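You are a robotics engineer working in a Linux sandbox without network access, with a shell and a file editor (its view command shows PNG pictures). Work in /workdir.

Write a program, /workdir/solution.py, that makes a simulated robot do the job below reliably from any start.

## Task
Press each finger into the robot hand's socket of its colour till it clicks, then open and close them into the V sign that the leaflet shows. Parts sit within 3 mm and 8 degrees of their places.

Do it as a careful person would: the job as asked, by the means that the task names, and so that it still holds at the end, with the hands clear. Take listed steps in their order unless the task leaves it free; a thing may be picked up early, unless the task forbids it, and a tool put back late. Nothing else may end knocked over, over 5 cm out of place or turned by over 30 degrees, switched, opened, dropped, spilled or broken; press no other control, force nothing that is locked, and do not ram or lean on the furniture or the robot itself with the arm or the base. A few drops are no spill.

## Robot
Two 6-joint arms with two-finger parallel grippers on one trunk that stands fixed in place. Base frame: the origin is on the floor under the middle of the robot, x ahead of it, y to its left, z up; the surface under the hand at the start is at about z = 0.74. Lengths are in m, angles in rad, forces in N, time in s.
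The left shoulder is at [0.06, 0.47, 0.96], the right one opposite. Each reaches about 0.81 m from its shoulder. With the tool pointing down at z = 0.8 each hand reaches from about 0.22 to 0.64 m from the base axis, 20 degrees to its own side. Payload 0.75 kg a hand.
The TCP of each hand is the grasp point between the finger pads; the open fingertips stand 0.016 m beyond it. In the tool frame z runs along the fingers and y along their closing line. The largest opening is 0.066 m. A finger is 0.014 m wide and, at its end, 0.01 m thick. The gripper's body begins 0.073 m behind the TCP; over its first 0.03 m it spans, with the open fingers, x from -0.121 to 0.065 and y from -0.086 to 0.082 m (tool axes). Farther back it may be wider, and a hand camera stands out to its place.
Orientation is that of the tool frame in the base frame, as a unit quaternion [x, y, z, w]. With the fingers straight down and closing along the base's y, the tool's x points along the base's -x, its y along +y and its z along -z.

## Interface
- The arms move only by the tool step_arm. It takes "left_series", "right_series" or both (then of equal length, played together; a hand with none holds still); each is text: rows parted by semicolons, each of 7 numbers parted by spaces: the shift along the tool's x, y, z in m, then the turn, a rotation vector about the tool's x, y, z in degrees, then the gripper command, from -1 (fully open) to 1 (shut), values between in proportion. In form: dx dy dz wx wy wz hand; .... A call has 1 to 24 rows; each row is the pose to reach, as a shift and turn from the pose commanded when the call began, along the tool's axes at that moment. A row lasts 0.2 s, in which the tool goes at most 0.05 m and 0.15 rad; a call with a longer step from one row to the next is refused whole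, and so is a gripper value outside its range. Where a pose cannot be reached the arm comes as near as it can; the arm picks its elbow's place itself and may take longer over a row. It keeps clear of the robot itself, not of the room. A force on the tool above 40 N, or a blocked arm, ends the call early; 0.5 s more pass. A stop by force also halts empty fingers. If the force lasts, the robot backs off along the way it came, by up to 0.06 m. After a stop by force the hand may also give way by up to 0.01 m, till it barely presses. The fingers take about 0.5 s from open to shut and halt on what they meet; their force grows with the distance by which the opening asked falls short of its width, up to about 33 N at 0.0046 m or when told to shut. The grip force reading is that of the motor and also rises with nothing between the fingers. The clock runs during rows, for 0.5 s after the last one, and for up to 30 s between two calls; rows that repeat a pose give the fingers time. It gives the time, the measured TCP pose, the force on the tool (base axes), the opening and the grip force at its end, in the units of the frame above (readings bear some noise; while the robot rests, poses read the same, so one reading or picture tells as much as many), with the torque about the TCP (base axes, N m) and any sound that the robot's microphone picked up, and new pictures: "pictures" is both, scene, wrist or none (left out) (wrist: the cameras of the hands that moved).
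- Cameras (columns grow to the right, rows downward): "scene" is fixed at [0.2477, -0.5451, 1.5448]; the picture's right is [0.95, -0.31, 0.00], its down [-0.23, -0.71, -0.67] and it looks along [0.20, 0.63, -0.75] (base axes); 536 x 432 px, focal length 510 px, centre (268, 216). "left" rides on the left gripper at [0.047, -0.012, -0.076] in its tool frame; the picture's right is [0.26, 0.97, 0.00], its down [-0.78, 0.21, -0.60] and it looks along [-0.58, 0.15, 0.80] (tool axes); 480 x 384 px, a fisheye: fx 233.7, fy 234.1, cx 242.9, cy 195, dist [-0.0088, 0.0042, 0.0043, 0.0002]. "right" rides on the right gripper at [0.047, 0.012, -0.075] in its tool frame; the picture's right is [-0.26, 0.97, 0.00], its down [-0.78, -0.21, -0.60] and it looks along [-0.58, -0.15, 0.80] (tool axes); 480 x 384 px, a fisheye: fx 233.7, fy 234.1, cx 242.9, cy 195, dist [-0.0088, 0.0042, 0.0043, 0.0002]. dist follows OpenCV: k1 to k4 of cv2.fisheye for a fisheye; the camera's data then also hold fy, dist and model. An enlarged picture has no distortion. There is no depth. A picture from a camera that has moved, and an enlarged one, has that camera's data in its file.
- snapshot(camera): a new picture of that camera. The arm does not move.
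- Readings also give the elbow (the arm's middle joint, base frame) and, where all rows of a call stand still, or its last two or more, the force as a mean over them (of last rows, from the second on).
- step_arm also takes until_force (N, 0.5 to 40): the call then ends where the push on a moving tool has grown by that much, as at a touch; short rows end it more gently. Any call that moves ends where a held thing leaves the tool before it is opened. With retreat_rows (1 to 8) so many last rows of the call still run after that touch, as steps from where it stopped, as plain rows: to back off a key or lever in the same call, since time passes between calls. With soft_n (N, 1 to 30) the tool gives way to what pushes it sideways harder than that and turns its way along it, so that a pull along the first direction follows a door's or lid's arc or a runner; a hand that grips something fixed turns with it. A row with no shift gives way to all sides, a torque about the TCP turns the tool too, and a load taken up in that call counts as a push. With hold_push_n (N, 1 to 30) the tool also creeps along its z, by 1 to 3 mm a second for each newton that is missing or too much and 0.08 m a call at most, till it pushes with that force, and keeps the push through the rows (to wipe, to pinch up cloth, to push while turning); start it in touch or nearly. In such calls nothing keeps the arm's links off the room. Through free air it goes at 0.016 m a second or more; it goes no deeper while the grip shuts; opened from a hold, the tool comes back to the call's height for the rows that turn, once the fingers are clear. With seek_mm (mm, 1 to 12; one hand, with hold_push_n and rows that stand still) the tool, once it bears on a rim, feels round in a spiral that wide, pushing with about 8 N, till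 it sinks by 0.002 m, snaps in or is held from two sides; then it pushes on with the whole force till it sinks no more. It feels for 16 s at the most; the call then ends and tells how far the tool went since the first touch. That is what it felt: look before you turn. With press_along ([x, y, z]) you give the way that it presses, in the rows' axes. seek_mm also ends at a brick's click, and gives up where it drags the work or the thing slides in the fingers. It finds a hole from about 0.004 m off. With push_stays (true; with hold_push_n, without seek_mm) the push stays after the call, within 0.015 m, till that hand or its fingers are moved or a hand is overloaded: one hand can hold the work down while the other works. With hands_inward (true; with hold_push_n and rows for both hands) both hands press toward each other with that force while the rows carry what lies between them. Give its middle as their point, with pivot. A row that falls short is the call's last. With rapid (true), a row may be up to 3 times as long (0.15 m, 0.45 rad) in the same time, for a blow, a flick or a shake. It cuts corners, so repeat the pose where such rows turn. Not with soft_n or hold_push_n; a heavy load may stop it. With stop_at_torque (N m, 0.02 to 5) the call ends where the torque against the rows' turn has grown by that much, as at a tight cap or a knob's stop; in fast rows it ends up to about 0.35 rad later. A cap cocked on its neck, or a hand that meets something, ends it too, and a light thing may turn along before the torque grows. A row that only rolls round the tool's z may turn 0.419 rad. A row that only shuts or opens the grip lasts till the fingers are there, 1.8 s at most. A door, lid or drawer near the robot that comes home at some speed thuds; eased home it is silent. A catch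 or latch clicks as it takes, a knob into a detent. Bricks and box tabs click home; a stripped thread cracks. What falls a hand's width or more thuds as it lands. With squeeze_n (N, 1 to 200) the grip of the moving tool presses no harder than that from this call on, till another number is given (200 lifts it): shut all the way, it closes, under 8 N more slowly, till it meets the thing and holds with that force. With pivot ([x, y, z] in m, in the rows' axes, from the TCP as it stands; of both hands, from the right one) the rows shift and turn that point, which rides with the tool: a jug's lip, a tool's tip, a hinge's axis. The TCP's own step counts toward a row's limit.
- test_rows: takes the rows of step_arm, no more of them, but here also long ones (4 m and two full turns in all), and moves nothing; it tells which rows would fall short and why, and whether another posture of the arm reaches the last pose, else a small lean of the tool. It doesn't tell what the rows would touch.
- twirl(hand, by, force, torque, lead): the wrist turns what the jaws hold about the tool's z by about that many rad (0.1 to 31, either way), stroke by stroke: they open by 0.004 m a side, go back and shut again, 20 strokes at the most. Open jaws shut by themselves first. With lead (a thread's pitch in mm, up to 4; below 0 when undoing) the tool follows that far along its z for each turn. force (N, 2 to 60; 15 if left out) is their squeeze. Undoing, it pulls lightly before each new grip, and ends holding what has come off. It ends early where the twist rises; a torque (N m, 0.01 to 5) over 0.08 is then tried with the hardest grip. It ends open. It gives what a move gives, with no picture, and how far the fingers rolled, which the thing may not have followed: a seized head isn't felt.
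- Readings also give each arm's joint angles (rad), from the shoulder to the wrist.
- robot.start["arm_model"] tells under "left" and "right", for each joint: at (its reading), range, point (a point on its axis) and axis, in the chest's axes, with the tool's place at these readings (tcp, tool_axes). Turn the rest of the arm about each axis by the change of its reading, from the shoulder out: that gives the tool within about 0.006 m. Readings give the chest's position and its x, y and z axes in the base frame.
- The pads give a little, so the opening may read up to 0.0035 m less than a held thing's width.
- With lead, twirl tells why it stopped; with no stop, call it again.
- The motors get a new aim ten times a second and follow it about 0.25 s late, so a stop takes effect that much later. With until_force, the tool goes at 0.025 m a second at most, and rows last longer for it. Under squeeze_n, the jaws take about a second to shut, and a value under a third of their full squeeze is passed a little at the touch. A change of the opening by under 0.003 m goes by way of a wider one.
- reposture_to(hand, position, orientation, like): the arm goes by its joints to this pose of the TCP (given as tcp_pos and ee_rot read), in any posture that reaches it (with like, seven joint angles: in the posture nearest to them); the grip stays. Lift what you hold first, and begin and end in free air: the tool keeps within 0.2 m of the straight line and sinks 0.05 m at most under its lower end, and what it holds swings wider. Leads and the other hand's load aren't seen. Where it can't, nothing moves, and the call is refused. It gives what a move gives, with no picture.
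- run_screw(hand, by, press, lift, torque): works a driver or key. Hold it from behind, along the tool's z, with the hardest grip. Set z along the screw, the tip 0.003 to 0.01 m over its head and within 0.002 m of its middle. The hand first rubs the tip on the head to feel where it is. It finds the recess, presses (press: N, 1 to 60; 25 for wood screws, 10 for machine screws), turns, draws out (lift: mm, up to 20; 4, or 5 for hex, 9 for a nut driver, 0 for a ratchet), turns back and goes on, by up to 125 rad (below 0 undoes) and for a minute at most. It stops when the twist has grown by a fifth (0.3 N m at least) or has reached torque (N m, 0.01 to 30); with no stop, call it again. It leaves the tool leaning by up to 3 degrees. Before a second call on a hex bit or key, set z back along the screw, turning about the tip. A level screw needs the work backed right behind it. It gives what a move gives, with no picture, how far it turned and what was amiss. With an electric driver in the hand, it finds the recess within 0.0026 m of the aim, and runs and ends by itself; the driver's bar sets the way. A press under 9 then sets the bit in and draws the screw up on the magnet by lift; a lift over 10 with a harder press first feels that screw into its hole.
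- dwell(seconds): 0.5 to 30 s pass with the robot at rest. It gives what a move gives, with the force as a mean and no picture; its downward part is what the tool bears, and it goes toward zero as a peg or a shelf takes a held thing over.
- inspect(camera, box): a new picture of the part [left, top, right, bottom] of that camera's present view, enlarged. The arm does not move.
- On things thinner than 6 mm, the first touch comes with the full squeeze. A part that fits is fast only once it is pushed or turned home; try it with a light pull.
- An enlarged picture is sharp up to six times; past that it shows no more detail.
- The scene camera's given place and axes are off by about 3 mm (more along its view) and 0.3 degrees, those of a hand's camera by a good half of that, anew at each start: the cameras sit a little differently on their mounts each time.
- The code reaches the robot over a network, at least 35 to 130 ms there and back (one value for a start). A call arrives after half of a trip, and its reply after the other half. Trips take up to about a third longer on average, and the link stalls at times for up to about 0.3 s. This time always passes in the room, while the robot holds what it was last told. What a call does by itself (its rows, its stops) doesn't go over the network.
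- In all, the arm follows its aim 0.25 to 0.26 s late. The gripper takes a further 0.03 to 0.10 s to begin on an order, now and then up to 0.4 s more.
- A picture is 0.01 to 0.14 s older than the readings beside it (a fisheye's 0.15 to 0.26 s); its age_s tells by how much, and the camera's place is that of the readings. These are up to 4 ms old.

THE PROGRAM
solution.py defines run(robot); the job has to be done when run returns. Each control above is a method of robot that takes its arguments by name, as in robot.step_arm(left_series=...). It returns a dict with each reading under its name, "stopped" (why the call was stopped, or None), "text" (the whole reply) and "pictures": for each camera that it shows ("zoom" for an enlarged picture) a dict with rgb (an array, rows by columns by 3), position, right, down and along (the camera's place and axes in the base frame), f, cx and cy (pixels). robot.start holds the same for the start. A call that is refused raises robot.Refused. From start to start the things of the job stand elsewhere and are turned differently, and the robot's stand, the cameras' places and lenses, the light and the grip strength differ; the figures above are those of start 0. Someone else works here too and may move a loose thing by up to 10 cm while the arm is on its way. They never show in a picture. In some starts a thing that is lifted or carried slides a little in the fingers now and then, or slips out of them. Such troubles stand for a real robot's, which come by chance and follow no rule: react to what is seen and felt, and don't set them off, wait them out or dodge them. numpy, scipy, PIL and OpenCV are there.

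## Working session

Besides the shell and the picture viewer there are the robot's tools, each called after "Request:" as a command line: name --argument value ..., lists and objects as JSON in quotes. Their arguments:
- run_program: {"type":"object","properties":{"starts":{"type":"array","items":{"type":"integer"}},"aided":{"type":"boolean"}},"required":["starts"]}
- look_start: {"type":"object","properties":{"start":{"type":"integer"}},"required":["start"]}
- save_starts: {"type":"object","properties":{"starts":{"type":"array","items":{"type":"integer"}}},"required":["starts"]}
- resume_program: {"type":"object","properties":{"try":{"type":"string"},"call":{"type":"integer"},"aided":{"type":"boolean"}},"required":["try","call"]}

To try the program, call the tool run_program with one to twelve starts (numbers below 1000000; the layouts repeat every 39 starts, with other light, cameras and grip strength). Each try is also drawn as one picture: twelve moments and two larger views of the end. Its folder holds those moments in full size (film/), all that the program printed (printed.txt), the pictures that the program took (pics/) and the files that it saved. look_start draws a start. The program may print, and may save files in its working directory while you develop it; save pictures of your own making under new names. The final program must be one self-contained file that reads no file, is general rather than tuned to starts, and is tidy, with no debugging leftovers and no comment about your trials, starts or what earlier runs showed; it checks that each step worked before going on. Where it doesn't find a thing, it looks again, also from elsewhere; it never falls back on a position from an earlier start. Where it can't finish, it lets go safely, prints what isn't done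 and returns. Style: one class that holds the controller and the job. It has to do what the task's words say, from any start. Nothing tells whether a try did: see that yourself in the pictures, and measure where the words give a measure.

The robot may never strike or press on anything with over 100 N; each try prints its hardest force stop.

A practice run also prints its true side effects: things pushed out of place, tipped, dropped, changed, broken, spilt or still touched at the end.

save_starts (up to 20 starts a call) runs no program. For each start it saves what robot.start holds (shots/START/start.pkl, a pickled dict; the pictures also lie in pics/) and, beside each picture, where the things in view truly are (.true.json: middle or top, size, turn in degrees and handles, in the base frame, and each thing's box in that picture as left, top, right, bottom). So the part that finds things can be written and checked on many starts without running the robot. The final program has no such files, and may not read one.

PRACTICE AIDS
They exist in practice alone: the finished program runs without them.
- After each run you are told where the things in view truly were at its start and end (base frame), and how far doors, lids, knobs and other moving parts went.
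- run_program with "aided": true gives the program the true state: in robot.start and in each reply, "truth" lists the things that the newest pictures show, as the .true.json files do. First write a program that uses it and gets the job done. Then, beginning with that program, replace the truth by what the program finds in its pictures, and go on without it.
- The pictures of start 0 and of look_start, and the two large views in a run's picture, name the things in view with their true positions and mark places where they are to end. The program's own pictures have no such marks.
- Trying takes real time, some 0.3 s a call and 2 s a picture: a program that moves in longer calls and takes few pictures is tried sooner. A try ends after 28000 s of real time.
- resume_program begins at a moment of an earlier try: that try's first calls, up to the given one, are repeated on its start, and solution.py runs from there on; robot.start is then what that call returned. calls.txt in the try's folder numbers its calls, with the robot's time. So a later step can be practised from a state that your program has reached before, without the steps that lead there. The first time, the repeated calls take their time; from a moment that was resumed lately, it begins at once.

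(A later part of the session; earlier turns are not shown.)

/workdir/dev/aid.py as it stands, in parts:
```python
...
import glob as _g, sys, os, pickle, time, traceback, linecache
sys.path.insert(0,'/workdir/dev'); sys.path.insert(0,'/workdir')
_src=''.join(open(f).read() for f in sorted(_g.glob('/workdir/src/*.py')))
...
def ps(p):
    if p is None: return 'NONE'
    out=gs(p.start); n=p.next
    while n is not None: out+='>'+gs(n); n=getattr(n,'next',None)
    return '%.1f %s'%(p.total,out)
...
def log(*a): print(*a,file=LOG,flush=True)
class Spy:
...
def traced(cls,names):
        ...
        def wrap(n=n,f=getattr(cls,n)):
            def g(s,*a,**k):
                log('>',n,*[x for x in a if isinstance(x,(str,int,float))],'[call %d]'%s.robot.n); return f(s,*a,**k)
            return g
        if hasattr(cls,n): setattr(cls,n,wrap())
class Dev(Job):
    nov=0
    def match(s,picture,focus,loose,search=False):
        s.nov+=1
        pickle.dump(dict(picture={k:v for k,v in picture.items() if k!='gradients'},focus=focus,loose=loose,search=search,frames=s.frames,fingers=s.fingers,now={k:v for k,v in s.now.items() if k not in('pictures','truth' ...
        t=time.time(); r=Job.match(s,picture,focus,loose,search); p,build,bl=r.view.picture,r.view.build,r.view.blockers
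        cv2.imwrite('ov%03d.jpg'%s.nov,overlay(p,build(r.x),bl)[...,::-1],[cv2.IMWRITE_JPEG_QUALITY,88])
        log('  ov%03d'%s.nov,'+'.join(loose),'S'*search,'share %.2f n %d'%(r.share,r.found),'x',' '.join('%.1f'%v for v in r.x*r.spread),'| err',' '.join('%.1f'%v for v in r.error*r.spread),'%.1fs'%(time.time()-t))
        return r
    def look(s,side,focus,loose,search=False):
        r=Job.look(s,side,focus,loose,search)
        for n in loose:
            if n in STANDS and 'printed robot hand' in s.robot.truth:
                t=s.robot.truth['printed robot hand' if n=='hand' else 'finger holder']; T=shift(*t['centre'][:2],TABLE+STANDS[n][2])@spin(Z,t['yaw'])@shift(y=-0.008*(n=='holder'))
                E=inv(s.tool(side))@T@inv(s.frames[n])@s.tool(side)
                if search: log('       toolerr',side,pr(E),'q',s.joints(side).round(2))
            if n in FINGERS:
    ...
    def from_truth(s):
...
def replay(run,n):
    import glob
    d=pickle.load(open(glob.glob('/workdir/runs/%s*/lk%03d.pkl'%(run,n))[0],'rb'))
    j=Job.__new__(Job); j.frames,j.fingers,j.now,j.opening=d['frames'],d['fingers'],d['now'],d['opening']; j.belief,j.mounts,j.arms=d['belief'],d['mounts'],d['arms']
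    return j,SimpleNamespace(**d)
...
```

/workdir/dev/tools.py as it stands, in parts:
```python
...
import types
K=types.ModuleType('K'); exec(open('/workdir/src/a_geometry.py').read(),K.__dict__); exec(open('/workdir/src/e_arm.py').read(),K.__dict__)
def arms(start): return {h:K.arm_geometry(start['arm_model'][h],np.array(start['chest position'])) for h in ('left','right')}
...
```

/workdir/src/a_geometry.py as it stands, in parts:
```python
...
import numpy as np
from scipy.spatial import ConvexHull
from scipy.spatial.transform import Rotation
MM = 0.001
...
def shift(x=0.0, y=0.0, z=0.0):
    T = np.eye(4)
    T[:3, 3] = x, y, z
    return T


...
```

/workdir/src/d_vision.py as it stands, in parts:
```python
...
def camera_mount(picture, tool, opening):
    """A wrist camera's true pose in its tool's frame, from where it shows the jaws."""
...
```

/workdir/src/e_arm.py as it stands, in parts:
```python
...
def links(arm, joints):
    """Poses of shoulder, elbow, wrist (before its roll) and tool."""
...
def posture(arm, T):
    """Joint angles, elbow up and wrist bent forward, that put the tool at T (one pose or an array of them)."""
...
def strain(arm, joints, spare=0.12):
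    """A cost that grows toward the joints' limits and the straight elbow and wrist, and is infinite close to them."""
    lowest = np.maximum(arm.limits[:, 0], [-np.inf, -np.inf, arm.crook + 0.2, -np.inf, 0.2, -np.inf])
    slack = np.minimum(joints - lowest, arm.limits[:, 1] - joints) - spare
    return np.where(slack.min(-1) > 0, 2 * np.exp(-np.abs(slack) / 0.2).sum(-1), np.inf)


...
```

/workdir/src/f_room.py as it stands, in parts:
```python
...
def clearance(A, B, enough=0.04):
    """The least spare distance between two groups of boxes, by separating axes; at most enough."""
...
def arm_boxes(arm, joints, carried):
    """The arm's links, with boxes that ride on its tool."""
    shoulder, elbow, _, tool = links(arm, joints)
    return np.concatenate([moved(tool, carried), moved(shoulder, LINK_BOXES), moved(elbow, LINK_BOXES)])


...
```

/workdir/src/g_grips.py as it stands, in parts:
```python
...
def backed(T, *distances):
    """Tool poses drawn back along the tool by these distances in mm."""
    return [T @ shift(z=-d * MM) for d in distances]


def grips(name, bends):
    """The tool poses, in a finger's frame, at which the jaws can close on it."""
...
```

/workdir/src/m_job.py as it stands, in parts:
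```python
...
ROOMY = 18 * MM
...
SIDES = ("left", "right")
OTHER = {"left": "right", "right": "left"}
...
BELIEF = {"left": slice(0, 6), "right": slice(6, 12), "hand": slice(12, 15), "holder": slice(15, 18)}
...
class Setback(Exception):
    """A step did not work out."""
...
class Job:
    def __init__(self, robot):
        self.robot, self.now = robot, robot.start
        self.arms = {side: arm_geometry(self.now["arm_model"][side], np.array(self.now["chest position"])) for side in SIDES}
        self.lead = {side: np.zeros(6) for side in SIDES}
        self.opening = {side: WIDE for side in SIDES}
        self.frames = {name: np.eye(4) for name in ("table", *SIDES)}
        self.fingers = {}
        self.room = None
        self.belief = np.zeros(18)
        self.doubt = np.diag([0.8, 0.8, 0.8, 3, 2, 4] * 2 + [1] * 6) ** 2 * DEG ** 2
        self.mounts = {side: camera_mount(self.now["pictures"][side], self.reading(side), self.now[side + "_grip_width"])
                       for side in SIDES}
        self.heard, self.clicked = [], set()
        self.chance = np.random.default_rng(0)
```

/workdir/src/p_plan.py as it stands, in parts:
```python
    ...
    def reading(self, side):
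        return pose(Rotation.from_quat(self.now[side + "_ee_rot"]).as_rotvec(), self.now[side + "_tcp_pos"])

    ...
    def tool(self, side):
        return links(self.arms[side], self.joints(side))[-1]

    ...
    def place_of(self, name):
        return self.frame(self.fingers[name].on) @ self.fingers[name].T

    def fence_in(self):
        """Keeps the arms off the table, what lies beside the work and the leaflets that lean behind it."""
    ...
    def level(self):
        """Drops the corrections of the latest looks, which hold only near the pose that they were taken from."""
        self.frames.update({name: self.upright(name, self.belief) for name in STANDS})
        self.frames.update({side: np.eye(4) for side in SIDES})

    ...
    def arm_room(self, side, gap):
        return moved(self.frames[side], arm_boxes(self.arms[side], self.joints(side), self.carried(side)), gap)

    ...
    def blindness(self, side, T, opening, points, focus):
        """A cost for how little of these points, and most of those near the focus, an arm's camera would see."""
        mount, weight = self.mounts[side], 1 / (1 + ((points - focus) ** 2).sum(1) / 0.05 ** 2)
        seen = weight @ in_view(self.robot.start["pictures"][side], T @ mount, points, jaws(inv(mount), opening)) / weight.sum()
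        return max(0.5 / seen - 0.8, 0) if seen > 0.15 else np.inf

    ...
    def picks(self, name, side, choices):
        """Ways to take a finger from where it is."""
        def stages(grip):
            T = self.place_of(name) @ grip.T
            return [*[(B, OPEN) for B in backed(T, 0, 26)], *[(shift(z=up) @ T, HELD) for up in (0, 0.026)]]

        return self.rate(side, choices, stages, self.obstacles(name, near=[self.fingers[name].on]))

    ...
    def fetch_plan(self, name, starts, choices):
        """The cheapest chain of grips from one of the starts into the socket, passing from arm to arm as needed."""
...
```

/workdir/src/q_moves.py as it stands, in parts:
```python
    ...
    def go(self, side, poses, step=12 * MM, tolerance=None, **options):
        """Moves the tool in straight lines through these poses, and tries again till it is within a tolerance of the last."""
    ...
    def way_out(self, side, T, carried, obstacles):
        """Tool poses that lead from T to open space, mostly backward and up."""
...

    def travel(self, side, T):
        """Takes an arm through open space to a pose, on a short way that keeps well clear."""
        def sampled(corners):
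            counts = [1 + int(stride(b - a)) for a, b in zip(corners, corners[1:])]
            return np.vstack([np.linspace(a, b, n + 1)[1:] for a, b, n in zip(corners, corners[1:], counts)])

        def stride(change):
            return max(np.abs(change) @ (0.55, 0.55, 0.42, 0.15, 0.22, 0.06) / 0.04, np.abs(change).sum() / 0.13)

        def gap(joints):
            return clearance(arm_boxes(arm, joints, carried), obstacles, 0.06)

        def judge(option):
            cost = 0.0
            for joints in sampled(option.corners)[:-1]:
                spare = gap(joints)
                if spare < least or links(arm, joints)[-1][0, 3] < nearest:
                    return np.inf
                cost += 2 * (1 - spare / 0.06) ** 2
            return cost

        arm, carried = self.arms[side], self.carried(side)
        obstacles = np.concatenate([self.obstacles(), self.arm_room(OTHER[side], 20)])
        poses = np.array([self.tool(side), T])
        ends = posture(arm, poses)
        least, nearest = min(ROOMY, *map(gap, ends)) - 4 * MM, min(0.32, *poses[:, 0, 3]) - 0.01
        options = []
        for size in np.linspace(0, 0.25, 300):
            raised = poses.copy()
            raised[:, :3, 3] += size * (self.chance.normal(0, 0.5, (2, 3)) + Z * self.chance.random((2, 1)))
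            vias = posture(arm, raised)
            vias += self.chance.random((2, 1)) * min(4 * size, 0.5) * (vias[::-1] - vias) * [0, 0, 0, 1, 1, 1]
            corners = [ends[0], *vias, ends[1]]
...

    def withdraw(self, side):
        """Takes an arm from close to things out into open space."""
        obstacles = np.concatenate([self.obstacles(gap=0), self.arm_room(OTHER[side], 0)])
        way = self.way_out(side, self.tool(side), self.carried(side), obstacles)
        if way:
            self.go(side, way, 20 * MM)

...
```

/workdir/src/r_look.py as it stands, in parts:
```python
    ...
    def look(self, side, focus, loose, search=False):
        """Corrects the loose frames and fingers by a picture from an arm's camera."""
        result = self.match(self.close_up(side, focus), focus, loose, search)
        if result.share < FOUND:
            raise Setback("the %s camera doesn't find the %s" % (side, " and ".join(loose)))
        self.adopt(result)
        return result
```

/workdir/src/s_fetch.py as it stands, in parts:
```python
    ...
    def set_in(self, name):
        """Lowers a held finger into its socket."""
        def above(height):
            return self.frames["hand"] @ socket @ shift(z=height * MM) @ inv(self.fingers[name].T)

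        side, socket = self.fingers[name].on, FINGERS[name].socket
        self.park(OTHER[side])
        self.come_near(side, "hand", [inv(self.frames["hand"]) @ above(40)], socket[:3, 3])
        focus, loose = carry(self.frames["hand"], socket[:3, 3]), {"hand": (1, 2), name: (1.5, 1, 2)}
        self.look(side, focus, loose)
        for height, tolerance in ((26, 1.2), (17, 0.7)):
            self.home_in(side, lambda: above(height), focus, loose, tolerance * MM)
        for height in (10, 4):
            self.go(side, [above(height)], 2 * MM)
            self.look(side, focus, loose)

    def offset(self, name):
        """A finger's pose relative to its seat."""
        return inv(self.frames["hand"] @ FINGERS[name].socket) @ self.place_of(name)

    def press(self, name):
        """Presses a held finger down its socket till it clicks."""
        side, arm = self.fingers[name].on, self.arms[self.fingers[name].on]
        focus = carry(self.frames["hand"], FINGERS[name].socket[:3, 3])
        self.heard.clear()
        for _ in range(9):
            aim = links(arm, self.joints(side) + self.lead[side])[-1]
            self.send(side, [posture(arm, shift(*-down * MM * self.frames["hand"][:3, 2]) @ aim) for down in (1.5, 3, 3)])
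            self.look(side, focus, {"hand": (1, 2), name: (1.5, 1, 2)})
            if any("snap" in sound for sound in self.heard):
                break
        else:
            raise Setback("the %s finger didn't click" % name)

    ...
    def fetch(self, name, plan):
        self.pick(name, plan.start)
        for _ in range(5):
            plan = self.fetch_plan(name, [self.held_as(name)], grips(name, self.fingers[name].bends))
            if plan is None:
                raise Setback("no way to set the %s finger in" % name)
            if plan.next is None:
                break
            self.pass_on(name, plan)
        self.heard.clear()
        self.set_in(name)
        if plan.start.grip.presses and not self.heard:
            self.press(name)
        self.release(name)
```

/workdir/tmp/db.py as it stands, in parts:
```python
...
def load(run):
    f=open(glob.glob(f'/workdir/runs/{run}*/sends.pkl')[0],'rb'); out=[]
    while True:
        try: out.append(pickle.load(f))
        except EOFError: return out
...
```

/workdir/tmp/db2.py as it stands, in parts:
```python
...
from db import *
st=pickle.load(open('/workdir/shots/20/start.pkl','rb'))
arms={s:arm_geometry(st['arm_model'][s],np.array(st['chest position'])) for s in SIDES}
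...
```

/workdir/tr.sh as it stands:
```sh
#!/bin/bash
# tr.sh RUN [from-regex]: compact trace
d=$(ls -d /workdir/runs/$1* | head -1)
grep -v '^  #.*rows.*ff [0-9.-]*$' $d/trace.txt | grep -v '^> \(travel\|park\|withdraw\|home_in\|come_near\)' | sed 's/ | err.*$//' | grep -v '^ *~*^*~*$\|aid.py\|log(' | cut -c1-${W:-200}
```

```bash
cd /workdir && python3 - <<'E'
import re
p='src/q_moves.py'; s=open(p).read()
a=s.index("    def travel(self"); b=s.index("    def withdraw(self")
s=s[:a]+'''    def travel(self, side, T):
        """Takes an arm through open space to a pose, on a short way that keeps well clear."""
        def crowding(joints):
            gap = clearance(arm_boxes(arm, joints, carried), obstacles, 0.06)
            return 3 * (1 - gap / 0.06) ** 2 if gap > least and links(arm, joints)[-1][0, 3] > nearest else np.inf

        arm, carried = self.arms[side], self.carried(side)
        obstacles = np.concatenate([self.obstacles(), self.arm_room(OTHER[side], 20)])
        poses = np.array([self.tool(side), T])
        ends = posture(arm, poses)
        least = min(ROOMY, *(clearance(arm_boxes(arm, end, carried), obstacles) for end in ends)) - 4 * MM
        nearest = min(0.32, *poses[:, 0, 3]) - 0.01
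        stops = list(ends)
        for size in np.linspace(0.02, 0.3, 600):
            shares = self.chance.choice([0, 1, self.chance.random()]) + size * self.chance.normal(0, 0.5, 6)
            aside = size * (self.chance.normal(0, 0.5, 3) + Z * self.chance.random())
            joints = posture(arm, shift(*aside) @ links(arm, ends[0] + shares * (ends[1] - ends[0]))[-1])
            if np.isfinite(strain(arm, joints, 0.06)) and np.isfinite(crowding(joints)):
                stops.append(joints)
        path = best_way(np.array(stops), crowding)
        if path is None:
            raise Setback("no free way for the %s arm" % side)
        self.follow(side, path)

'''+s[b:]
open(p,'w').write(s)
p='src/e_arm.py'; s=open(p).read()
s+='''

def best_way(stops, crowding):
    """Joint angles, one for each row, that lead from the first stop to the second by way of any others; or None.

    A leg costs its rows and their crowding(joints), which is worked out only for legs that promise the best way.
    """
    def leg(a, b):
        return np.linspace(stops[a], stops[b], int(rows[a, b]) + 2)[1:]

    change = np.abs(stops[:, None] - stops)
    rows = np.maximum(change @ (0.55, 0.55, 0.42, 0.15, 0.22, 0.06) / 0.04, change.sum(2) / 0.13)
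    cost, known = 1 + 1.6 * rows, set()
    for _ in range(1500):
        previous, way = dijkstra(cost, indices=1, return_predecessors=True)[1], [0]
        while way[-1] > 1 or len(way) == 1:
            way.append(previous[way[-1]])
        if way[-1] < 0:
            break
        legs = list(zip(way, way[1:]))
        if known.issuperset(legs):
            return np.vstack([leg(a, b) for a, b in legs])
        for a, b in set(legs) - known:
            total = 1 + rows[a, b]
            for joints in leg(a, b):
                total += crowding(joints) if np.isfinite(total) else 0
            cost[a, b] = cost[b, a] = total
            known.update({(a, b), (b, a)})
    return None
'''
open(p,'w').write(s)
p='src/a_geometry.py'; s=open(p).read()
s=s.replace("from scipy.spatial import ConvexHull","from scipy.sparse.csgraph import dijkstra\nfrom scipy.spatial import ConvexHull")
open(p,'w').write(s)
p='src/m_job.py'; s=open(p).read()
s=s.replace('''        self.mounts = {side: camera_mount(self.now["pictures"][side], self.reading(side), self.now[side + "_grip_width"])
                       for side in SIDES}
''','''        self.lenses = self.now["pictures"]
        self.mounts = {side: camera_mount(self.lenses[side], self.reading(side), self.now[side + "_grip_width"]) for side in SIDES}
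''')
open(p,'w').write(s)
for p in ('src/p_plan.py','src/r_look.py'):
    s=open(p).read().replace('self.robot.start["pictures"][side]','self.lenses[side]'); open(p,'w').write(s)
p='dev/aid.py'; s=open(p).read()
s=s.replace("'[call %d]'%s.robot.n); return","'[call %d]'%s.robot.n); s.dump(); return")
s=s.replace("class Dev(Job):\n    nov=0\n",'''class Dev(Job):
    nov=0
    def dump(s):
        if os.getcwd()=='/workdir': return
        d={k:v for k,v in s.__dict__.items() if k!='robot'}; d['now']={k:v for k,v in s.now.items() if k not in('pictures','truth')}
        d['lenses']={k:{**{a:b for a,b in p.items() if a!='gradients'},'rgb':np.zeros(p['rgb'].shape[:2]+(0,))} for k,p in s.lenses.items()}
        f='st%04d.pkl'%s.robot.n
        if not os.path.exists(f): pickle.dump((d,s.robot.truth),open(f,'wb'))
''')
s+='''def restore(run,n,robot=None):
    import glob
    d,truth=pickle.load(open(glob.glob('/workdir/runs/%s*/st%04d.pkl'%(run,n))[0],'rb'))
    j=Dev.__new__(Dev); j.__dict__.update(d); j.robot=Spy(robot) if robot else SimpleNamespace(); j.robot.n=n; j.robot.truth={**truth,**getattr(j.robot,'truth',{})}; j.nov=0
    return j
'''
open(p,'w').write(s)

p='src/s_fetch.py'; s=open(p).read()
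a=s.index("        for height, tolerance in ((26, 1.2)"); b=s.index("    def offset(self")
s=s[:a]+'''        for _ in range(16):
            *aside, height = self.offset(name)[:3, 3] / MM
            if height < 7:
                return
            if height > 19:
                height = max(height - 10, (height + 14) / 2)
            elif height > 13 and np.hypot(*aside) > 1.0:
                height = height - 1 if height > 16 else 21
            else:
                height = max(height - 6, 4)
            self.go(side, [above(height)], 3 * MM)
            self.look(side, focus, loose)
        raise Setback("the %s finger doesn't go into its socket" % name)

'''+s[b:]
s=s.replace("if plan.start.grip.presses and not self.heard:","if not self.heard:")
s=s.replace("for _ in range(9):\n            aim","for _ in range(6):\n            aim")
open(p,'w').write(s)
E
cat > solution.py <<'E'
import sys; sys.path.insert(0,'/workdir/dev')
from aid import *
AFTER={'green':('blue','yellow'),'red':('yellow',)}
def run(robot):
    j=Dev(Spy(robot)); j.from_truth(); todo=['blue','yellow','green','red','orange']
    try:
        while todo:
            for n in todo:
                if any(m in todo for m in AFTER.get(n,())): continue
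                ch=grips(n,j.fingers[n].bends)
                p=j.fetch_plan(n,[o for side in SIDES for o in j.picks(n,side,ch)],ch)
                if p: break
            if p is None: print('no plan',todo); break
            print(n,ps(p)); j.fetch(n,p); todo.remove(n); print('clicked',j.clicked)
    except Exception as e:
        log(traceback.format_exc()); print(repr(e))
    j.dump()
E
cat > tmp/t10.py <<'E'
import sys; sys.path.insert(0,'/workdir/dev')
from aid import *
j,d=replay('018',60); st=pickle.load(open('/workdir/shots/20/start.pkl','rb'))
k=Job(SimpleNamespace(start=st)); k.frames,k.fingers,k.now,k.belief=j.frames,j.fingers,j.now,j.belief; k.fence_in(); k.level()
f=k.fingers['green']; f.on,f.T='hand',FINGERS['green'].socket; k.opening['left']=OPEN
def setpose(side,T):
    R=links(k.arms[side],posture(k.arms[side],T)-k.belief[BELIEF[side]])[-1]
    k.now={**k.now,side+'_tcp_pos':R[:3,3],side+'_ee_rot':Rotation.from_matrix(R[:3,:3]).as_quat()}
def follow(side,path,**o):
    print('follow',len(path)); 
    for q in path[::4]: print('   ',q.round(2),links(k.arms[side],q)[-1][:3,3].round(3),'%.0f'%(1000*clearance(arm_boxes(k.arms[side],q,k.carried(side)),k.obstacles(),0.1)))
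    setpose(side,links(k.arms[side],path[-1])[-1])
k.follow=follow
k.go('left',backed(k.tool('left'),26)); k.withdraw('left')
ch=grips('red',k.fingers['red'].bends); p=k.fetch_plan('red',[o for side in SIDES for o in k.picks('red',side,ch)],ch); print(ps(p))
T=backed(k.place_of('red')@p.start.grip.T,26)[0]; way=k.way_out('left',T,k.carried('left'),k.obstacles()); t=time.time(); k.travel('left',(way or [T])[-1]); print(time.time()-t)
E
export OMP_NUM_THREADS=1 OPENBLAS_NUM_THREADS=1; timeout 300 python3 tmp/t10.py
```

```text
follow 3
    [0.45 0.73 1.72 1.76 1.63 0.57] [0.386 0.094 0.949] -3
follow 5
    [0.41 0.7  1.73 1.73 1.65 0.58] [0.392 0.11  0.956] 1
    [0.38 0.61 1.76 1.71 1.67 0.65] [0.392 0.125 0.99 ] 15
6.3 Le2y-28*
follow 48
    [0.38 0.59 1.74 1.72 1.66 0.69] [0.398 0.124 1.004] 18
    [0.42 0.54 1.63 1.62 1.63 0.66] [0.389 0.104 1.033] 21
    [0.49 0.5  1.51 1.48 1.59 0.56] [0.371 0.08  1.052] 24
    [0.55 0.46 1.39 1.34 1.54 0.46] [0.356 0.059 1.073] 36
    [0.62 0.42 1.27 1.2  1.5  0.37] [0.343 0.041 1.098] 56
    [0.68 0.38 1.15 1.06 1.46 0.27] [0.333 0.025 1.129] 80
    [0.75 0.35 1.04 0.92 1.42 0.17] [0.323 0.012 1.167] 100
    [0.81 0.31 0.92 0.78 1.38 0.07] [0.312 0.003 1.211] 100
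    [0.89 0.42 0.89 0.61 1.3  0.06] [ 0.327 -0.033  1.147] 100
    [0.96 0.53 0.87 0.45 1.22 0.04] [ 0.334 -0.065  1.083] 86
    [1.04 0.65 0.84 0.28 1.14 0.03] [ 0.334 -0.093  1.02 ] 58
    [1.11 0.76 0.82 0.12 1.07 0.02] [ 0.328 -0.117  0.959] 64
1.0438117980957031
```

Request:
run_program --starts '[20,1,2,3]' --aided true

```text
start 20: the program ran to its end; ended at 541 s after 359 calls; force stops 0; side effects: none; picture: runs/019_start20/film.png
truly, at the start (base frame, m): printed robot hand middle [0.4, 0.079, 0.818], turned -19.0 degrees; printed index finger middle [0.324, -0.137, 0.78], turned -66.0 degrees; printed long finger middle [0.379, -0.263, 0.78], turned -66.0 degrees; printed ring finger middle [0.361, -0.221, 0.78], turned -66.0 degrees; printed little finger middle [0.305, -0.095, 0.78], turned -66.0 degrees; printed thumb middle [0.343, -0.179, 0.78], turned -66.0 degrees; ring finger tip middle [0.358, -0.214, 0.852], turned to 0.0 degrees (shut 0.0, open 95.0); ring finger link middle [0.36, -0.218, 0.814], turned to 0.0 degrees (shut 0.0, open 95.0); index finger tip middle [0.329, -0.147, 0.85], turned to 0.0 degrees (shut 0.0, open 95.0); long finger link middle [0.358, -0.272, 0.795], turned to 85.0 degrees (shut 0.0, open 95.0); thumb tip middle [0.343, -0.179, 0.82], turned to 0.0 degrees (shut 0.0, open 95.0); long finger tip middle [0.336, -0.284, 0.777], turned to 85.0 degrees (shut 0.0, open 95.0); index finger link middle [0.326, -0.14, 0.814], turned to 0.0 degrees (shut 0.0, open 95.0); finger holder middle [0.35, -0.175, 0.758], turned -66.0 degrees; little finger link middle [0.289, -0.102, 0.795], turned to 85.0 degrees (shut 0.0, open 95.0); green plug middle [0.291, 0.235, 0.746], turned 180.0 degrees
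truly, at the end (base frame, m): printed robot hand middle [0.4, 0.079, 0.818], turned -18.0 degrees; printed index finger middle [0.433, 0.068, 0.9], turned -18.0 degrees; printed long finger middle [0.411, 0.076, 0.9], turned -18.0 degrees; printed ring finger middle [0.388, 0.083, 0.9], turned -17.0 degrees; printed little finger middle [0.365, 0.091, 0.9], turned -19.0 degrees; printed thumb middle [0.341, -0.181, 0.78], turned -67.0 degrees; thumb tip middle [0.341, -0.181, 0.82], turned to 0.0 degrees (shut 0.0, open 95.0); finger holder middle [0.348, -0.178, 0.758], turned -67.0 degrees; long finger tip middle [0.398, 0.03, 0.897], turned to 84.9 degrees (shut 0.0, open 95.0); little finger tip middle [0.355, 0.057, 0.902], turned to 85.0 degrees (shut 0.0, open 95.0); long finger link middle [0.404, 0.054, 0.915], turned to 88.2 degrees (shut 0.0, open 95.0); little finger link middle [0.36, 0.075, 0.915], turned to 87.8 degrees (shut 0.0, open 95.0); index finger link middle [0.437, 0.067, 0.934], turned to -0.0 degrees (shut 0.0, open 95.0); ring finger link middle [0.385, 0.084, 0.935], turned to 1.0 degrees (shut 0.0, open 95.0); index finger tip middle [0.445, 0.065, 0.97], turned to -0.0 degrees (shut 0.0, open 95.0); ring finger tip middle [0.381, 0.084, 0.972], turned to 0.2 degrees (shut 0.0, open 95.0)
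truly, parts that move: ring finger tip turns from 0 (shut) to 95 (open) degrees: 0 at the start, 0 to 0.2 on the way, 0.2 at the end; ring finger link turns from 0 (shut) to 95 (open) degrees: 0 at the start, 0 to 1.6 on the way, 1 at the end; index finger tip turns from 0 (shut) to 95 (open) degrees: 0 at the start, 0 to 0.2 on the way, -0 at the end; long finger link turns from 0 (shut) to 95 (open) degrees: 85 at the start, 85 to 89.2 on the way, 88.2 at the end; thumb tip turns from 0 (shut) to 95 (open) degrees: 0 at the start, 0 to 0 on the way, 0 at the end; long finger tip turns from 0 (shut) to 95 (open) degrees: 85 at the start, 84.9 to 85 on the way, 84.9 at the end; index finger link turns from 0 (shut) to 95 (open) degrees: 0 at the start, 0 to 0.4 on the way, -0 at the end; little finger link turns from 0 (shut) to 95 (open) degrees: 85 at the start, 85 to 87.8 on the way, 87.8 at the end
blue 2.9 Rk1x25*
clicked {'blue'}
yellow 5.1 Rk1x35*
clicked {'yellow', 'blue'}
green 4.8 Re2y33*>Lk1x-100
clicked {'yellow', 'blue', 'green'}
red 6.4 Re2y12*>Lc0y120>Rk1x41
clicked {'yellow', 'red', 'blue', 'green'}
orange 3.8 Re1y70
Setback('the grip on the orange finger failed')

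start 1: the program ran to its end; ended at 486 s after 352 calls; force stops 0; side effects: none; picture: runs/019_start1/film.png
truly, at the start (base frame, m): printed robot hand middle [0.484, 0.108, 0.818], turned -66.0 degrees; printed index finger middle [0.533, -0.104, 0.78], turned -84.0 degrees; printed long finger middle [0.546, -0.241, 0.78], turned -84.0 degrees; printed ring finger middle [0.542, -0.195, 0.78], turned -84.0 degrees; printed little finger middle [0.528, -0.058, 0.78], turned -84.0 degrees; printed thumb middle [0.537, -0.15, 0.78], turned -84.0 degrees; ring finger tip middle [0.541, -0.188, 0.852], turned to 0.0 degrees (shut 0.0, open 95.0); index finger tip middle [0.534, -0.116, 0.85], turned to 0.0 degrees (shut 0.0, open 95.0); ring finger link middle [0.542, -0.193, 0.814], turned to 0.0 degrees (shut 0.0, open 95.0); thumb tip middle [0.537, -0.15, 0.82], turned to 0.0 degrees (shut 0.0, open 95.0); long finger link middle [0.523, -0.243, 0.795], turned to 85.0 degrees (shut 0.0, open 95.0); long finger tip middle [0.498, -0.248, 0.777], turned to 85.0 degrees (shut 0.0, open 95.0); index finger link middle [0.533, -0.108, 0.814], turned to 0.0 degrees (shut 0.0, open 95.0); little finger link middle [0.51, -0.06, 0.795], turned to 85.0 degrees (shut 0.0, open 95.0); little finger tip middle [0.491, -0.063, 0.782], turned to 85.0 degrees (shut 0.0, open 95.0); new nozzle middle [0.416, -0.405, 0.766], turned 90.0 degrees
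truly, at the end (base frame, m): printed robot hand middle [0.484, 0.108, 0.818], turned -66.0 degrees; printed index finger middle [0.498, 0.077, 0.9], turned -66.0 degrees; printed long finger middle [0.488, 0.099, 0.9], turned -66.0 degrees; printed ring finger middle [0.478, 0.12, 0.9], turned -66.0 degrees; printed little finger middle [0.469, 0.142, 0.9], turned -66.0 degrees; printed thumb middle [0.487, 0.041, 0.838], turned -66.0 degrees; thumb tip middle [0.487, 0.041, 0.878], turned to 0.1 degrees (shut 0.0, open 95.0); long finger tip middle [0.445, 0.078, 0.9], turned to 85.0 degrees (shut 0.0, open 95.0); long finger link middle [0.468, 0.09, 0.916], turned to 84.6 degrees (shut 0.0, open 95.0); index finger link middle [0.5, 0.073, 0.934], turned to 0.0 degrees (shut 0.0, open 95.0); index finger tip middle [0.503, 0.066, 0.97], turned to 0.2 degrees (shut 0.0, open 95.0); little finger tip middle [0.436, 0.127, 0.903], turned to 84.9 degrees (shut 0.0, open 95.0); ring finger link middle [0.477, 0.123, 0.935], turned to 0.0 degrees (shut 0.0, open 95.0); little finger link middle [0.453, 0.136, 0.915], turned to 86.3 degrees (shut 0.0, open 95.0); ring finger tip middle [0.475, 0.127, 0.972], turned to 0.6 degrees (shut 0.0, open 95.0); finger holder middle [0.543, -0.149, 0.758], turned -85.0 degrees
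truly, parts that move: ring finger tip turns from 0 (shut) to 95 (open) degrees: 0 at the start, 0 to 1.4 on the way, 0.6 at the end; index finger tip turns from 0 (shut) to 95 (open) degrees: 0 at the start, 0 to 0.4 on the way, 0.2 at the end; ring finger link turns from 0 (shut) to 95 (open) degrees: 0 at the start, 0 to 0.1 on the way, 0 at the end; thumb tip turns from 0 (shut) to 95 (open) degrees: 0 at the start, 0 to 0.1 on the way, 0.1 at the end; long finger link turns from 0 (shut) to 95 (open) degrees: 85 at the start, 84.3 to 87 on the way, 84.6 at the end; long finger tip turns from 0 (shut) to 95 (open) degrees: 85 at the start, 84.9 to 85 on the way, 85 at the end; index finger link turns from 0 (shut) to 95 (open) degrees: 0 at the start, 0 to 0.2 on the way, 0 at the end; little finger link turns from 0 (shut) to 95 (open) degrees: 85 at the start, 84.6 to 86.9 on the way, 86.3 at the end
blue 4.6 Rk1x65*>Lk0x-10
clicked {'blue'}
yellow 4.6 Rk1x45*
clicked {'yellow', 'blue'}
green 5.6 Re2x80*
clicked {'yellow', 'blue', 'green'}
red 7.2 Re2y12*>Lk1x80
clicked {'red', 'yellow', 'blue', 'green'}
orange 3.7 Re1y70
clicked {'red', 'yellow', 'orange', 'blue', 'green'}

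start 2: the program ran to its end; ended at 138 s after 94 calls; force stops 1, the hardest at 40 N; side effects: wh little is still touched; wh little link1 is still touched; picture: runs/019_start2/film.png
truly, at the start (base frame, m): printed robot hand middle [0.438, 0.132, 0.818], turned 101.0 degrees; printed index finger middle [0.474, -0.168, 0.78], turned -51.0 degrees; printed long finger middle [0.56, -0.275, 0.78], turned -51.0 degrees; printed ring finger middle [0.532, -0.239, 0.78], turned -51.0 degrees; printed little finger middle [0.445, -0.132, 0.78], turned -51.0 degrees; printed thumb middle [0.503, -0.203, 0.78], turned -51.0 degrees; index finger tip middle [0.481, -0.177, 0.85], turned to 0.0 degrees (shut 0.0, open 95.0); ring finger tip middle [0.527, -0.234, 0.852], turned to 0.0 degrees (shut 0.0, open 95.0); thumb tip middle [0.503, -0.203, 0.82], turned to 0.0 degrees (shut 0.0, open 95.0); index finger link middle [0.476, -0.171, 0.814], turned to 0.0 degrees (shut 0.0, open 95.0); ring finger link middle [0.53, -0.237, 0.814], turned to 0.0 degrees (shut 0.0, open 95.0); little finger link middle [0.431, -0.143, 0.795], turned to 85.0 degrees (shut 0.0, open 95.0); little finger tip middle [0.417, -0.156, 0.782], turned to 85.0 degrees (shut 0.0, open 95.0); long finger link middle [0.542, -0.29, 0.795], turned to 85.0 degrees (shut 0.0, open 95.0); long finger tip middle [0.524, -0.307, 0.777], turned to 85.0 degrees (shut 0.0, open 95.0); finger holder middle [0.509, -0.198, 0.758], turned -51.0 degrees
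truly, at the end (base frame, m): printed robot hand middle [0.438, 0.132, 0.818], turned 101.0 degrees; printed index finger middle [0.474, -0.168, 0.78], turned -51.0 degrees; printed long finger middle [0.56, -0.275, 0.78], turned -51.0 degrees; printed ring finger middle [0.532, -0.239, 0.78], turned -51.0 degrees; printed little finger middle [0.45, 0.095, 0.914], turned 103.0 degrees; printed thumb middle [0.503, -0.204, 0.78], turned -51.0 degrees; little finger link middle [0.469, 0.099, 0.927], turned to 87.7 degrees (shut 0.0, open 95.0); little finger tip middle [0.485, 0.105, 0.912], turned to 85.0 degrees (shut 0.0, open 95.0); yellow plug middle [0.431, 0.277, 0.746], turned 180.0 degrees; index finger tip middle [0.481, -0.177, 0.85], turned to 0.0 degrees (shut 0.0, open 95.0); blue plug middle [0.476, 0.302, 0.746], turned 180.0 degrees; green plug middle [0.341, 0.285, 0.746], turned 180.0 degrees; index finger link middle [0.476, -0.171, 0.814], turned to 0.0 degrees (shut 0.0, open 95.0); thumb tip middle [0.503, -0.204, 0.82], turned to 0.0 degrees (shut 0.0, open 95.0); ring finger tip middle [0.527, -0.234, 0.852], turned to 0.0 degrees (shut 0.0, open 95.0); finger holder middle [0.509, -0.199, 0.758], turned -51.0 degrees
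truly, parts that move: index finger tip turns from 0 (shut) to 95 (open) degrees: 0 at the start, 0 to 0 on the way, 0 at the end; ring finger tip turns from 0 (shut) to 95 (open) degrees: 0 at the start, 0 to 0 on the way, 0 at the end; thumb tip turns from 0 (shut) to 95 (open) degrees: 0 at the start, 0 to 0 on the way, 0 at the end; index finger link turns from 0 (shut) to 95 (open) degrees: 0 at the start, 0 to 0 on the way, 0 at the end; ring finger link turns from 0 (shut) to 95 (open) degrees: 0 at the start, 0 to 0 on the way, 0 at the end; little finger link turns from 0 (shut) to 95 (open) degrees: 85 at the start, 85 to 87.7 on the way, 87.7 at the end; little finger tip turns from 0 (shut) to 95 (open) degrees: 85 at the start, 85 to 85 on the way, 85 at the end; long finger link turns from 0 (shut) to 95 (open) degrees: 85 at the start, 85 to 85 on the way, 85 at the end
blue 4.8 Rk1x15*>Lk0x-70
Setback('the left arm met something')

start 3: the program ran to its end; ended at 484 s after 323 calls; force stops 0; side effects: none; picture: runs/019_start3/film.png
truly, at the start (base frame, m): printed robot hand middle [0.354, 0.136, 0.818], turned -18.0 degrees; printed index finger middle [0.482, -0.129, 0.78], turned -125.0 degrees; printed long finger middle [0.402, -0.242, 0.78], turned -125.0 degrees; printed ring finger middle [0.429, -0.204, 0.78], turned -125.0 degrees; printed little finger middle [0.508, -0.091, 0.78], turned -125.0 degrees; printed thumb middle [0.456, -0.167, 0.78], turned -125.0 degrees; ring finger tip middle [0.433, -0.199, 0.852], turned to 0.0 degrees (shut 0.0, open 95.0); index finger tip middle [0.475, -0.139, 0.85], turned to 0.0 degrees (shut 0.0, open 95.0); thumb tip middle [0.456, -0.167, 0.82], turned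 to 0.0 degrees (shut 0.0, open 95.0); ring finger link middle [0.43, -0.202, 0.814], turned to 0.0 degrees (shut 0.0, open 95.0); long finger link middle [0.383, -0.228, 0.795], turned to 85.0 degrees (shut 0.0, open 95.0); index finger link middle [0.48, -0.133, 0.814], turned to 0.0 degrees (shut 0.0, open 95.0); long finger tip middle [0.362, -0.216, 0.777], turned to 85.0 degrees (shut 0.0, open 95.0); little finger link middle [0.494, -0.081, 0.795], turned to 85.0 degrees (shut 0.0, open 95.0); little finger tip middle [0.477, -0.071, 0.782], turned to 85.0 degrees (shut 0.0, open 95.0); yellow plug middle [0.331, 0.278, 0.746], turned -180.0 degrees
truly, at the end (base frame, m): printed robot hand middle [0.354, 0.136, 0.818], turned -18.0 degrees; printed index finger middle [0.387, 0.125, 0.9], turned -18.0 degrees; printed long finger middle [0.364, 0.133, 0.9], turned -18.0 degrees; printed ring finger middle [0.342, 0.14, 0.9], turned -17.0 degrees; printed little finger middle [0.319, 0.147, 0.9], turned -19.0 degrees; printed thumb middle [0.407, 0.094, 0.838], turned -18.0 degrees; index finger link middle [0.391, 0.124, 0.934], turned to 2.0 degrees (shut 0.0, open 95.0); long finger tip middle [0.351, 0.086, 0.901], turned to 84.9 degrees (shut 0.0, open 95.0); index finger tip middle [0.398, 0.12, 0.97], turned to 0.2 degrees (shut 0.0, open 95.0); long finger link middle [0.357, 0.112, 0.917], turned to 83.8 degrees (shut 0.0, open 95.0); thumb tip middle [0.407, 0.094, 0.878], turned to 0.1 degrees (shut 0.0, open 95.0); ring finger link middle [0.339, 0.14, 0.935], turned to 1.1 degrees (shut 0.0, open 95.0); ring finger tip middle [0.334, 0.141, 0.972], turned to 0.6 degrees (shut 0.0, open 95.0); little finger tip middle [0.309, 0.113, 0.904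], turned to 85.0 degrees (shut 0.0, open 95.0); little finger link middle [0.313, 0.131, 0.916], turned to 85.4 degrees (shut 0.0, open 95.0); yellow plug middle [0.331, 0.278, 0.746], turned -180.0 degrees
truly, parts that move: ring finger tip turns from 0 (shut) to 95 (open) degrees: 0 at the start, 0 to 0.6 on the way, 0.6 at the end; index finger tip turns from 0 (shut) to 95 (open) degrees: 0 at the start, 0 to 0.2 on the way, 0.2 at the end; thumb tip turns from 0 (shut) to 95 (open) degrees: 0 at the start, 0 to 0.2 on the way, 0.1 at the end; ring finger link turns from 0 (shut) to 95 (open) degrees: 0 at the start, 0 to 1.1 on the way, 1.1 at the end; long finger link turns from 0 (shut) to 95 (open) degrees: 85 at the start, 83.6 to 86.3 on the way, 83.8 at the end; index finger link turns from 0 (shut) to 95 (open) degrees: 0 at the start, 0 to 2 on the way, 2 at the end; long finger tip turns from 0 (shut) to 95 (open) degrees: 85 at the start, 84.9 to 85 on the way, 84.9 at the end; little finger link turns from 0 (shut) to 95 (open) degrees: 85 at the start, 85 to 86.5 on the way, 85.4 at the end
blue 4.9 Lk1x35*
clicked {'blue'}
yellow 3.1 Rk1x35*
clicked {'yellow', 'blue'}
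green 4.5 Re2x30*>Lk1x-80
clicked {'yellow', 'blue', 'green'}
red 5.3 Re2y12*>Ls1x-80
clicked {'yellow', 'red', 'blue', 'green'}
orange 3.3 Re1y40
clicked {'yellow', 'red', 'blue', 'green', 'orange'}
```

```bash
cd /workdir && sed -i 's|d=$(ls -d /workdir/runs/$1\* . head -1)|d=$(ls -d /workdir/runs/$1* \| head -1)|' tr.sh; sed -n '/plan orange/,$p' runs/019_start20/trace.txt | cut -c1-190 | sed 's/ | err.*//' | head -40; echo; sed -n '/set_in blue/,$p' runs/019_start2/trace.txt | cut -c1-200| sed 's/ | err.*//' | head -50
```

```text
plan orange 3.8 Re1y70 0s
> pick orange [call 308]
> park left [call 308]
> take orange right [call 308]
  #309 t=485 R rows 2 p [0.4457 0.0194 1.0097] F [9.2, 8.2, 0.2] w 28.8 ff 0.1
> come_near right holder [call 309]
> travel right [call 309]
  #310 t=493 R rows 21 p [ 0.3462 -0.1122  0.9948] F [5.7, 7.7, 0.7] w 28.8 ff 0.1
  #311 t=497 R rows 21 p [ 0.3506 -0.2207  0.9202] F [0.0, 1.5, 2.7] w 28.8 ff 0.0
  #312 t=499 R rows 12 p [ 0.3382 -0.2199  0.8953] F [0.9, 2.1, 2.7] w 28.8 ff 0.0 right hand out of reach, approached as far as the arm can: row 6 (row 6: the arm would meet the robot's bod
  ov110 holder S share 0.94 n 943 x -0.4 0.4 -0.4 -1.3 -1.2 0.5
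       toolerr right ([-0.9 -2.8  1.5] mm, [-0.   0.4  0.5] deg) q [ 1.25  0.29  2.45 -1.85  1.15 -0.15]
       learnt right [ 1.1  0.3 -0.  -3.9  0.5 -6. ] holder [ 339.7 -183.6  -66.6]
  #314 t=501 R rows 12 p [ 0.338  -0.2202  0.8948] F [0.3, 1.2, 2.1] w 28.8 ff 0.1 right hand out of reach, approached as far as the arm can: row 1 (row 1: the arm would meet the robot's bod
  ov111 holder  share 0.94 n 940 x -0.1 -0.0 -0.1 0.1 -0.2 0.1
  #316 t=502 R rows 11 p [ 0.3379 -0.2205  0.8948] F [0.3, 0.5, 2.9] w 28.8 ff 0.0 right hand out of reach, approached as far as the arm can: row 1 (row 1: the arm would meet the robot's bod
  ov112 holder  share 0.95 n 942 x 0.1 0.1 -0.0 0.0 0.0 0.3
  ov113 holder+orange  share 0.94 n 937 x -0.1 -0.1 -0.1 -0.0 -0.0 0.2 0.2 -0.1 -0.1 -0.0 0.0 0.0 -0.0
       orange holder bends [-0.] true [None, 0.0]
> home_in right 0.001 [call 318]
  #319 t=504 R rows 20 p [ 0.3377 -0.2207  0.8944] F [0.1, -0.3, 2.3] w 28.8 ff 0.1 right hand out of reach, approached as far as the arm can: row 2 (row 2: the arm would meet the robot's bo
  #320 t=505 R rows 20 p [ 0.3378 -0.2208  0.8941] F [-0.3, 0.2, 2.9] w 28.8 ff 0.0 right hand out of reach, approached as far as the arm can: row 2 (row 2: the arm would meet the robot's bo
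  #321 t=506 R rows 20 p [ 0.3377 -0.2209  0.8939] F [0.4, -0.1, 2.7] w 28.8 ff 0.1 right hand out of reach, approached as far as the arm can: row 2 (row 2: the arm would meet the robot's bo
  #322 t=507 R rows 20 p [ 0.3377 -0.221   0.8938] F [-0.6, -0.2, 2.8] w 28.8 ff 0.1 right hand out of reach, approached as far as the arm can: row 2 (row 2: the arm would meet the robot's b
  ov114 holder+orange  share 0.95 n 957 x -0.1 -0.1 -0.0 0.1 -0.0 -0.1 0.1 0.0 0.0 -0.0 0.0 0.0 -0.0
       orange holder bends [-0.1] true [None, 0.0]
  #324 t=508 R rows 20 p [ 0.3376 -0.2211  0.8936] F [-0.7, -0.5, 2.6] w 28.8 ff 0.0 right hand out of reach, approached as far as the arm can: row 2 (row 2: the arm would meet the robot's b
  #325 t=510 R rows 20 p [ 0.3374 -0.2213  0.8935] F [0.1, -0.2, 2.6] w 28.8 ff 0.0 right hand out of reach, approached as far as the arm can: row 2 (row 2: the arm would meet the robot's bo
  #326 t=511 R rows 20 p [ 0.3374 -0.2214  0.8934] F [-0.4, -0.1, 2.2] w 28.8 ff 0.0 right hand out of reach, approached as far as the arm can: row 2 (row 2: the arm would meet the robot's b
  #327 t=512 R rows 20 p [ 0.3373 -0.2214  0.8933] F [-1.0, -1.1, 2.1] w 28.8 ff 0.1 right hand out of reach, approached as far as the arm can: row 2 (row 2: the arm would meet the robot's b
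  ov115 holder+orange  share 0.95 n 950 x -0.1 -0.1 0.0 -0.0 -0.1 0.1 -0.0 0.0 -0.0 -0.0 0.0 -0.0 -0.0
       orange holder bends [-0.1] true [None, 0.0]
  #329 t=513 R rows 20 p [ 0.3373 -0.2215  0.8931] F [-0.4, 0.2, 2.9] w 28.8 ff 0.0 right hand out of reach, approached as far as the arm can: row 2 (row 2: the arm would meet the robot's bo
  #330 t=514 R rows 20 p [ 0.3372 -0.2215  0.893 ] F [-0.6, 1.1, 1.8] w 28.8 ff 0.2 right hand out of reach, approached as far as the arm can: row 2 (row 2: the arm would meet the robot's bo
  #331 t=515 R rows 20 p [ 0.3372 -0.2216  0.8926] F [-0.4, -0.3, 1.9] w 28.8 ff 0.0 right hand out of reach, approached as far as the arm can: row 2 (row 2: the arm would meet the robot's b
  #332 t=516 R rows 20 p [ 0.3372 -0.2217  0.8925] F [-0.6, -0.6, 1.6] w 28.8 ff 0.1 right hand out of reach, approached as far as the arm can: row 2 (row 2: the arm would meet the robot's b
  ov116 holder+orange  share 0.94 n 951 x -0.1 0.0 -0.0 -0.0 -0.2 -0.2 -0.0 -0.0 0.0 -0.0 -0.0 0.0 -0.1
       orange holder bends [-0.2] true [None, 0.0]
  #334 t=518 R rows 20 p [ 0.3371 -0.2217  0.8924] F [0.7, -0.6, 1.6] w 28.8 ff 0.1 right hand out of reach, approached as far as the arm can: row 2 (row 2: the arm would meet the robot's bo
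  #335 t=519 R rows 20 p [ 0.3371 -0.2217  0.8923] F [0.1, -0.4, 1.7] w 28.8 ff 0.0 right hand out of reach, approached as far as the arm can: row 2 (row 2: the arm would meet the robot's bo

> set_in blue [call 56]
> park right [call 56]
> travel right [call 56]
  #57 t=88 R rows 21 p [ 0.348  -0.3241  1.0773] F [6.2, 2.7, 1.8] w 29.1 ff 0.1
  #58 t=91 R rows 11 p [ 0.2965 -0.4463  1.1028] F [5.5, 1.5, 1.5] w 29.1 ff 0.1
> come_near left hand [call 58]
> travel left [call 58]
  #59 t=100 L rows 21 p [0.3453 0.1186 0.9167] F [6.3, -8.4, 0.1] w 18.1 ff 28.8
  #60 t=105 L rows 21 p [0.3946 0.1307 0.9986] F [3.5, -7.1, 0.8] w 18.1 ff 28.9
  #61 t=109 L rows 16 p [0.4358 0.0928 0.9612] F [0.3, -1.7, 2.1] w 18.1 ff 28.8
  ov017 hand S share 0.84 n 445 x 0.9 -2.5 -4.1 3.3 -17.7 4.9
       toolerr left ([ -6.3 -16.9   4.3] mm, [ 3.3 -3.2 -1.6] deg) q [ 1.14  0.56  1.56 -1.37  1.26 -1.25]
       learnt left [-0.6 -0.4  0.1  3.7  1.6 -0.1] hand [438.1 129.4 100.8]
  #63 t=111 L rows 3 p [0.4374 0.077  0.9615] F [-2.9, 7.9, 1.3] w 18.0 ff 28.7
  ov018 hand  share 0.76 n 425 x -0.0 -0.2 -0.1 0.2 -1.1 0.6
  #65 t=113 L rows 2 p [0.4364 0.0721 0.9562] F [-3.0, 8.0, 0.8] w 18.0 ff 28.9
  ov019 hand  share 0.81 n 448 x 0.1 0.2 -0.1 -0.2 -0.2 0.8
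  ov020 hand+blue  share 0.61 n 673 x 0.1 -0.1 -0.0 -0.1 0.2 0.6 -0.0 -0.8 -0.2 -0.5 0.1 -0.3 -0.0 0.0
       blue left bends [85.9 85.9] true [87.6, 85.0] seat ([-0.2  1.2 36.8] mm, [-0.8 -0.4 -0.4] deg)
  #68 t=115 L rows 5 p [0.4371 0.0697 0.9478] F [-3.0, 3.7, 3.1] w 18.0 ff 28.7
  ov021 hand+blue  share 0.62 n 672 x 0.2 -0.2 -0.0 -0.7 -0.9 0.2 0.2 -0.8 -0.3 -0.7 0.0 -0.4 -0.1 -0.0
       blue left bends [85.8 85.9] true [87.6, 85.0] seat ([-2.   1.2 27.8] mm, [-1.1  0.7 -0.6] deg)
  #70 t=117 L rows 4 p [0.4385 0.0698 0.9477] F [-4.4, 6.5, 6.7] w 18.0 ff 29.0
  ov022 hand+blue  share 0.62 n 674 x 0.1 -0.2 -0.0 -0.2 0.3 0.5 0.1 -0.0 -0.1 -0.0 0.1 -0.0 -0.0 0.0
       blue left bends [85.8 85.9] true [87.6, 85.0] seat ([-2.4 -0.1 27.1] mm, [-0.5  0.6 -0.5] deg)
  #72 t=119 L rows 4 p [0.4391 0.0698 0.9475] F [-3.5, 1.7, 11.3] w 18.0 ff 28.8
  ov023 hand+blue  share 0.64 n 697 x -0.0 -0.1 0.0 -0.3 -0.2 0.6 0.0 0.2 -0.0 -0.1 0.0 0.0 -0.0 -0.0
       blue left bends [85.7 85.9] true [87.6, 85.0] seat ([-2.3 -1.1 26.4] mm, [-0.4  0.3 -0.3] deg)
  #74 t=121 L rows 4 p [0.4395 0.0703 0.9474] F [0.4, -1.7, 15.6] w 18.0 ff 29.3
  ov024 hand+blue  share 0.64 n 703 x -0.0 -0.1 0.0 -0.3 -0.0 0.5 0.1 -0.0 0.0 0.0 0.1 -0.0 0.0 -0.0
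       blue left bends [85.7 85.9] true [87.5, 85.0] seat ([-1.9 -1.9 25.7] mm, [-0.6  0.4 -0.1] deg)
  #76 t=123 L rows 4 p [0.4396 0.0711 0.9472] F [1.6, -1.7, 19.1] w 18.0 ff 28.9
  ov025 hand+blue  share 0.63 n 688 x -0.0 -0.2 0.1 -0.0 0.2 0.5 0.1 0.0 0.0 0.0 0.0 -0.0 -0.0 0.0
       blue left bends [85.7 85.9] true [87.5, 85.0] seat ([-1.4 -2.3 25.1] mm, [-0.6  0.6  0.1] deg)
  #78 t=124 L rows 4 p [0.4394 0.0714 0.947 ] F [3.8, -5.8, 22.4] w 18.0 ff 29.1
  ov026 hand+blue  share 0.66 n 723 x 0.1 0.1 0.0 -0.2 -0.1 0.3 0.0 -0.0 -0.0 -0.0 0.0 -0.0 -0.0 -0.0
       blue left bends [85.7 85.9] true [87.5, 85.0] seat ([-0.8 -2.3 24.6] mm, [-0.7  0.4 -0. ] deg)
  #80 t=126 L rows 3 p [0.4392 0.0715 0.947 ] F [1.3, -1.9, 24.3] w 18.0 ff 29.0
  ov027 hand+blue  share 0.68 n 739 x 0.1 -0.1 0.0 -0.0 0.2 0.3 -0.0 0.0 -0.1 0.0 0.0 0.0 -0.1 -0.0
       blue left bends [85.6 85.9] true [87.6, 85.0] seat ([-0.6 -2.3 24.3] mm, [-0.6 -0.1 -0.3] deg)
  #82 t=128 L rows 3 p [0.4384 0.0718 0.947 ] F [5.4, -7.7, 27.0] w 18.0 ff 28.9
  ov028 hand+blue  share 0.68 n 742 x -0.0 -0.1 0.0 -0.3 -0.1 0.1 0.0 -0.1 -0.1 0.0 0.0 -0.0 -0.1 0.0
       blue left bends [85.5 85.9] true [87.6, 85.0] seat ([-0.2 -1.9 24.2] mm, [-0.7  0.2 -0.1] deg)
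  #84 t=129 L rows 3 p [0.4379 0.0719 0.947 ] F [5.1, -7.4, 31.5] w 18.0 ff 28.8
  ov029 hand+blue  share 0.65 n 709 x -0.0 -0.0 -0.0 -0.0 0.0 0.3 -0.1 -0.1 -0.1 0.0 -0.1 -0.0 -0.1 0.0
       blue left bends [85.5 85.9] true [87.6, 85.0] seat ([-0.1 -1.5 24. ] mm, [-0.7  0.3 -0.3] deg)
  #86 t=131 L rows 3 p [0.4377 0.0718 0.947 ] F [1.2, 5.7, 32.1] w 18.0 ff 29.2
  ov030 hand+blue  share 0.66 n 718 x -0.1 0.1 0.0 -0.0 -0.1 0.2 0.0 0.0 -0.1 0.1 -0.0 0.0 -0.1 -0.0
       blue left bends [85.4 85.9] true [87.7, 85.0] seat ([-0.2 -1.1 23.8] mm, [-0.4  0.1 -0.2] deg)
  #88 t=133 L rows 3 p [0.4373 0.0716 0.9469] F [2.3, 2.3, 32.9] w 18.0 ff 28.8
```

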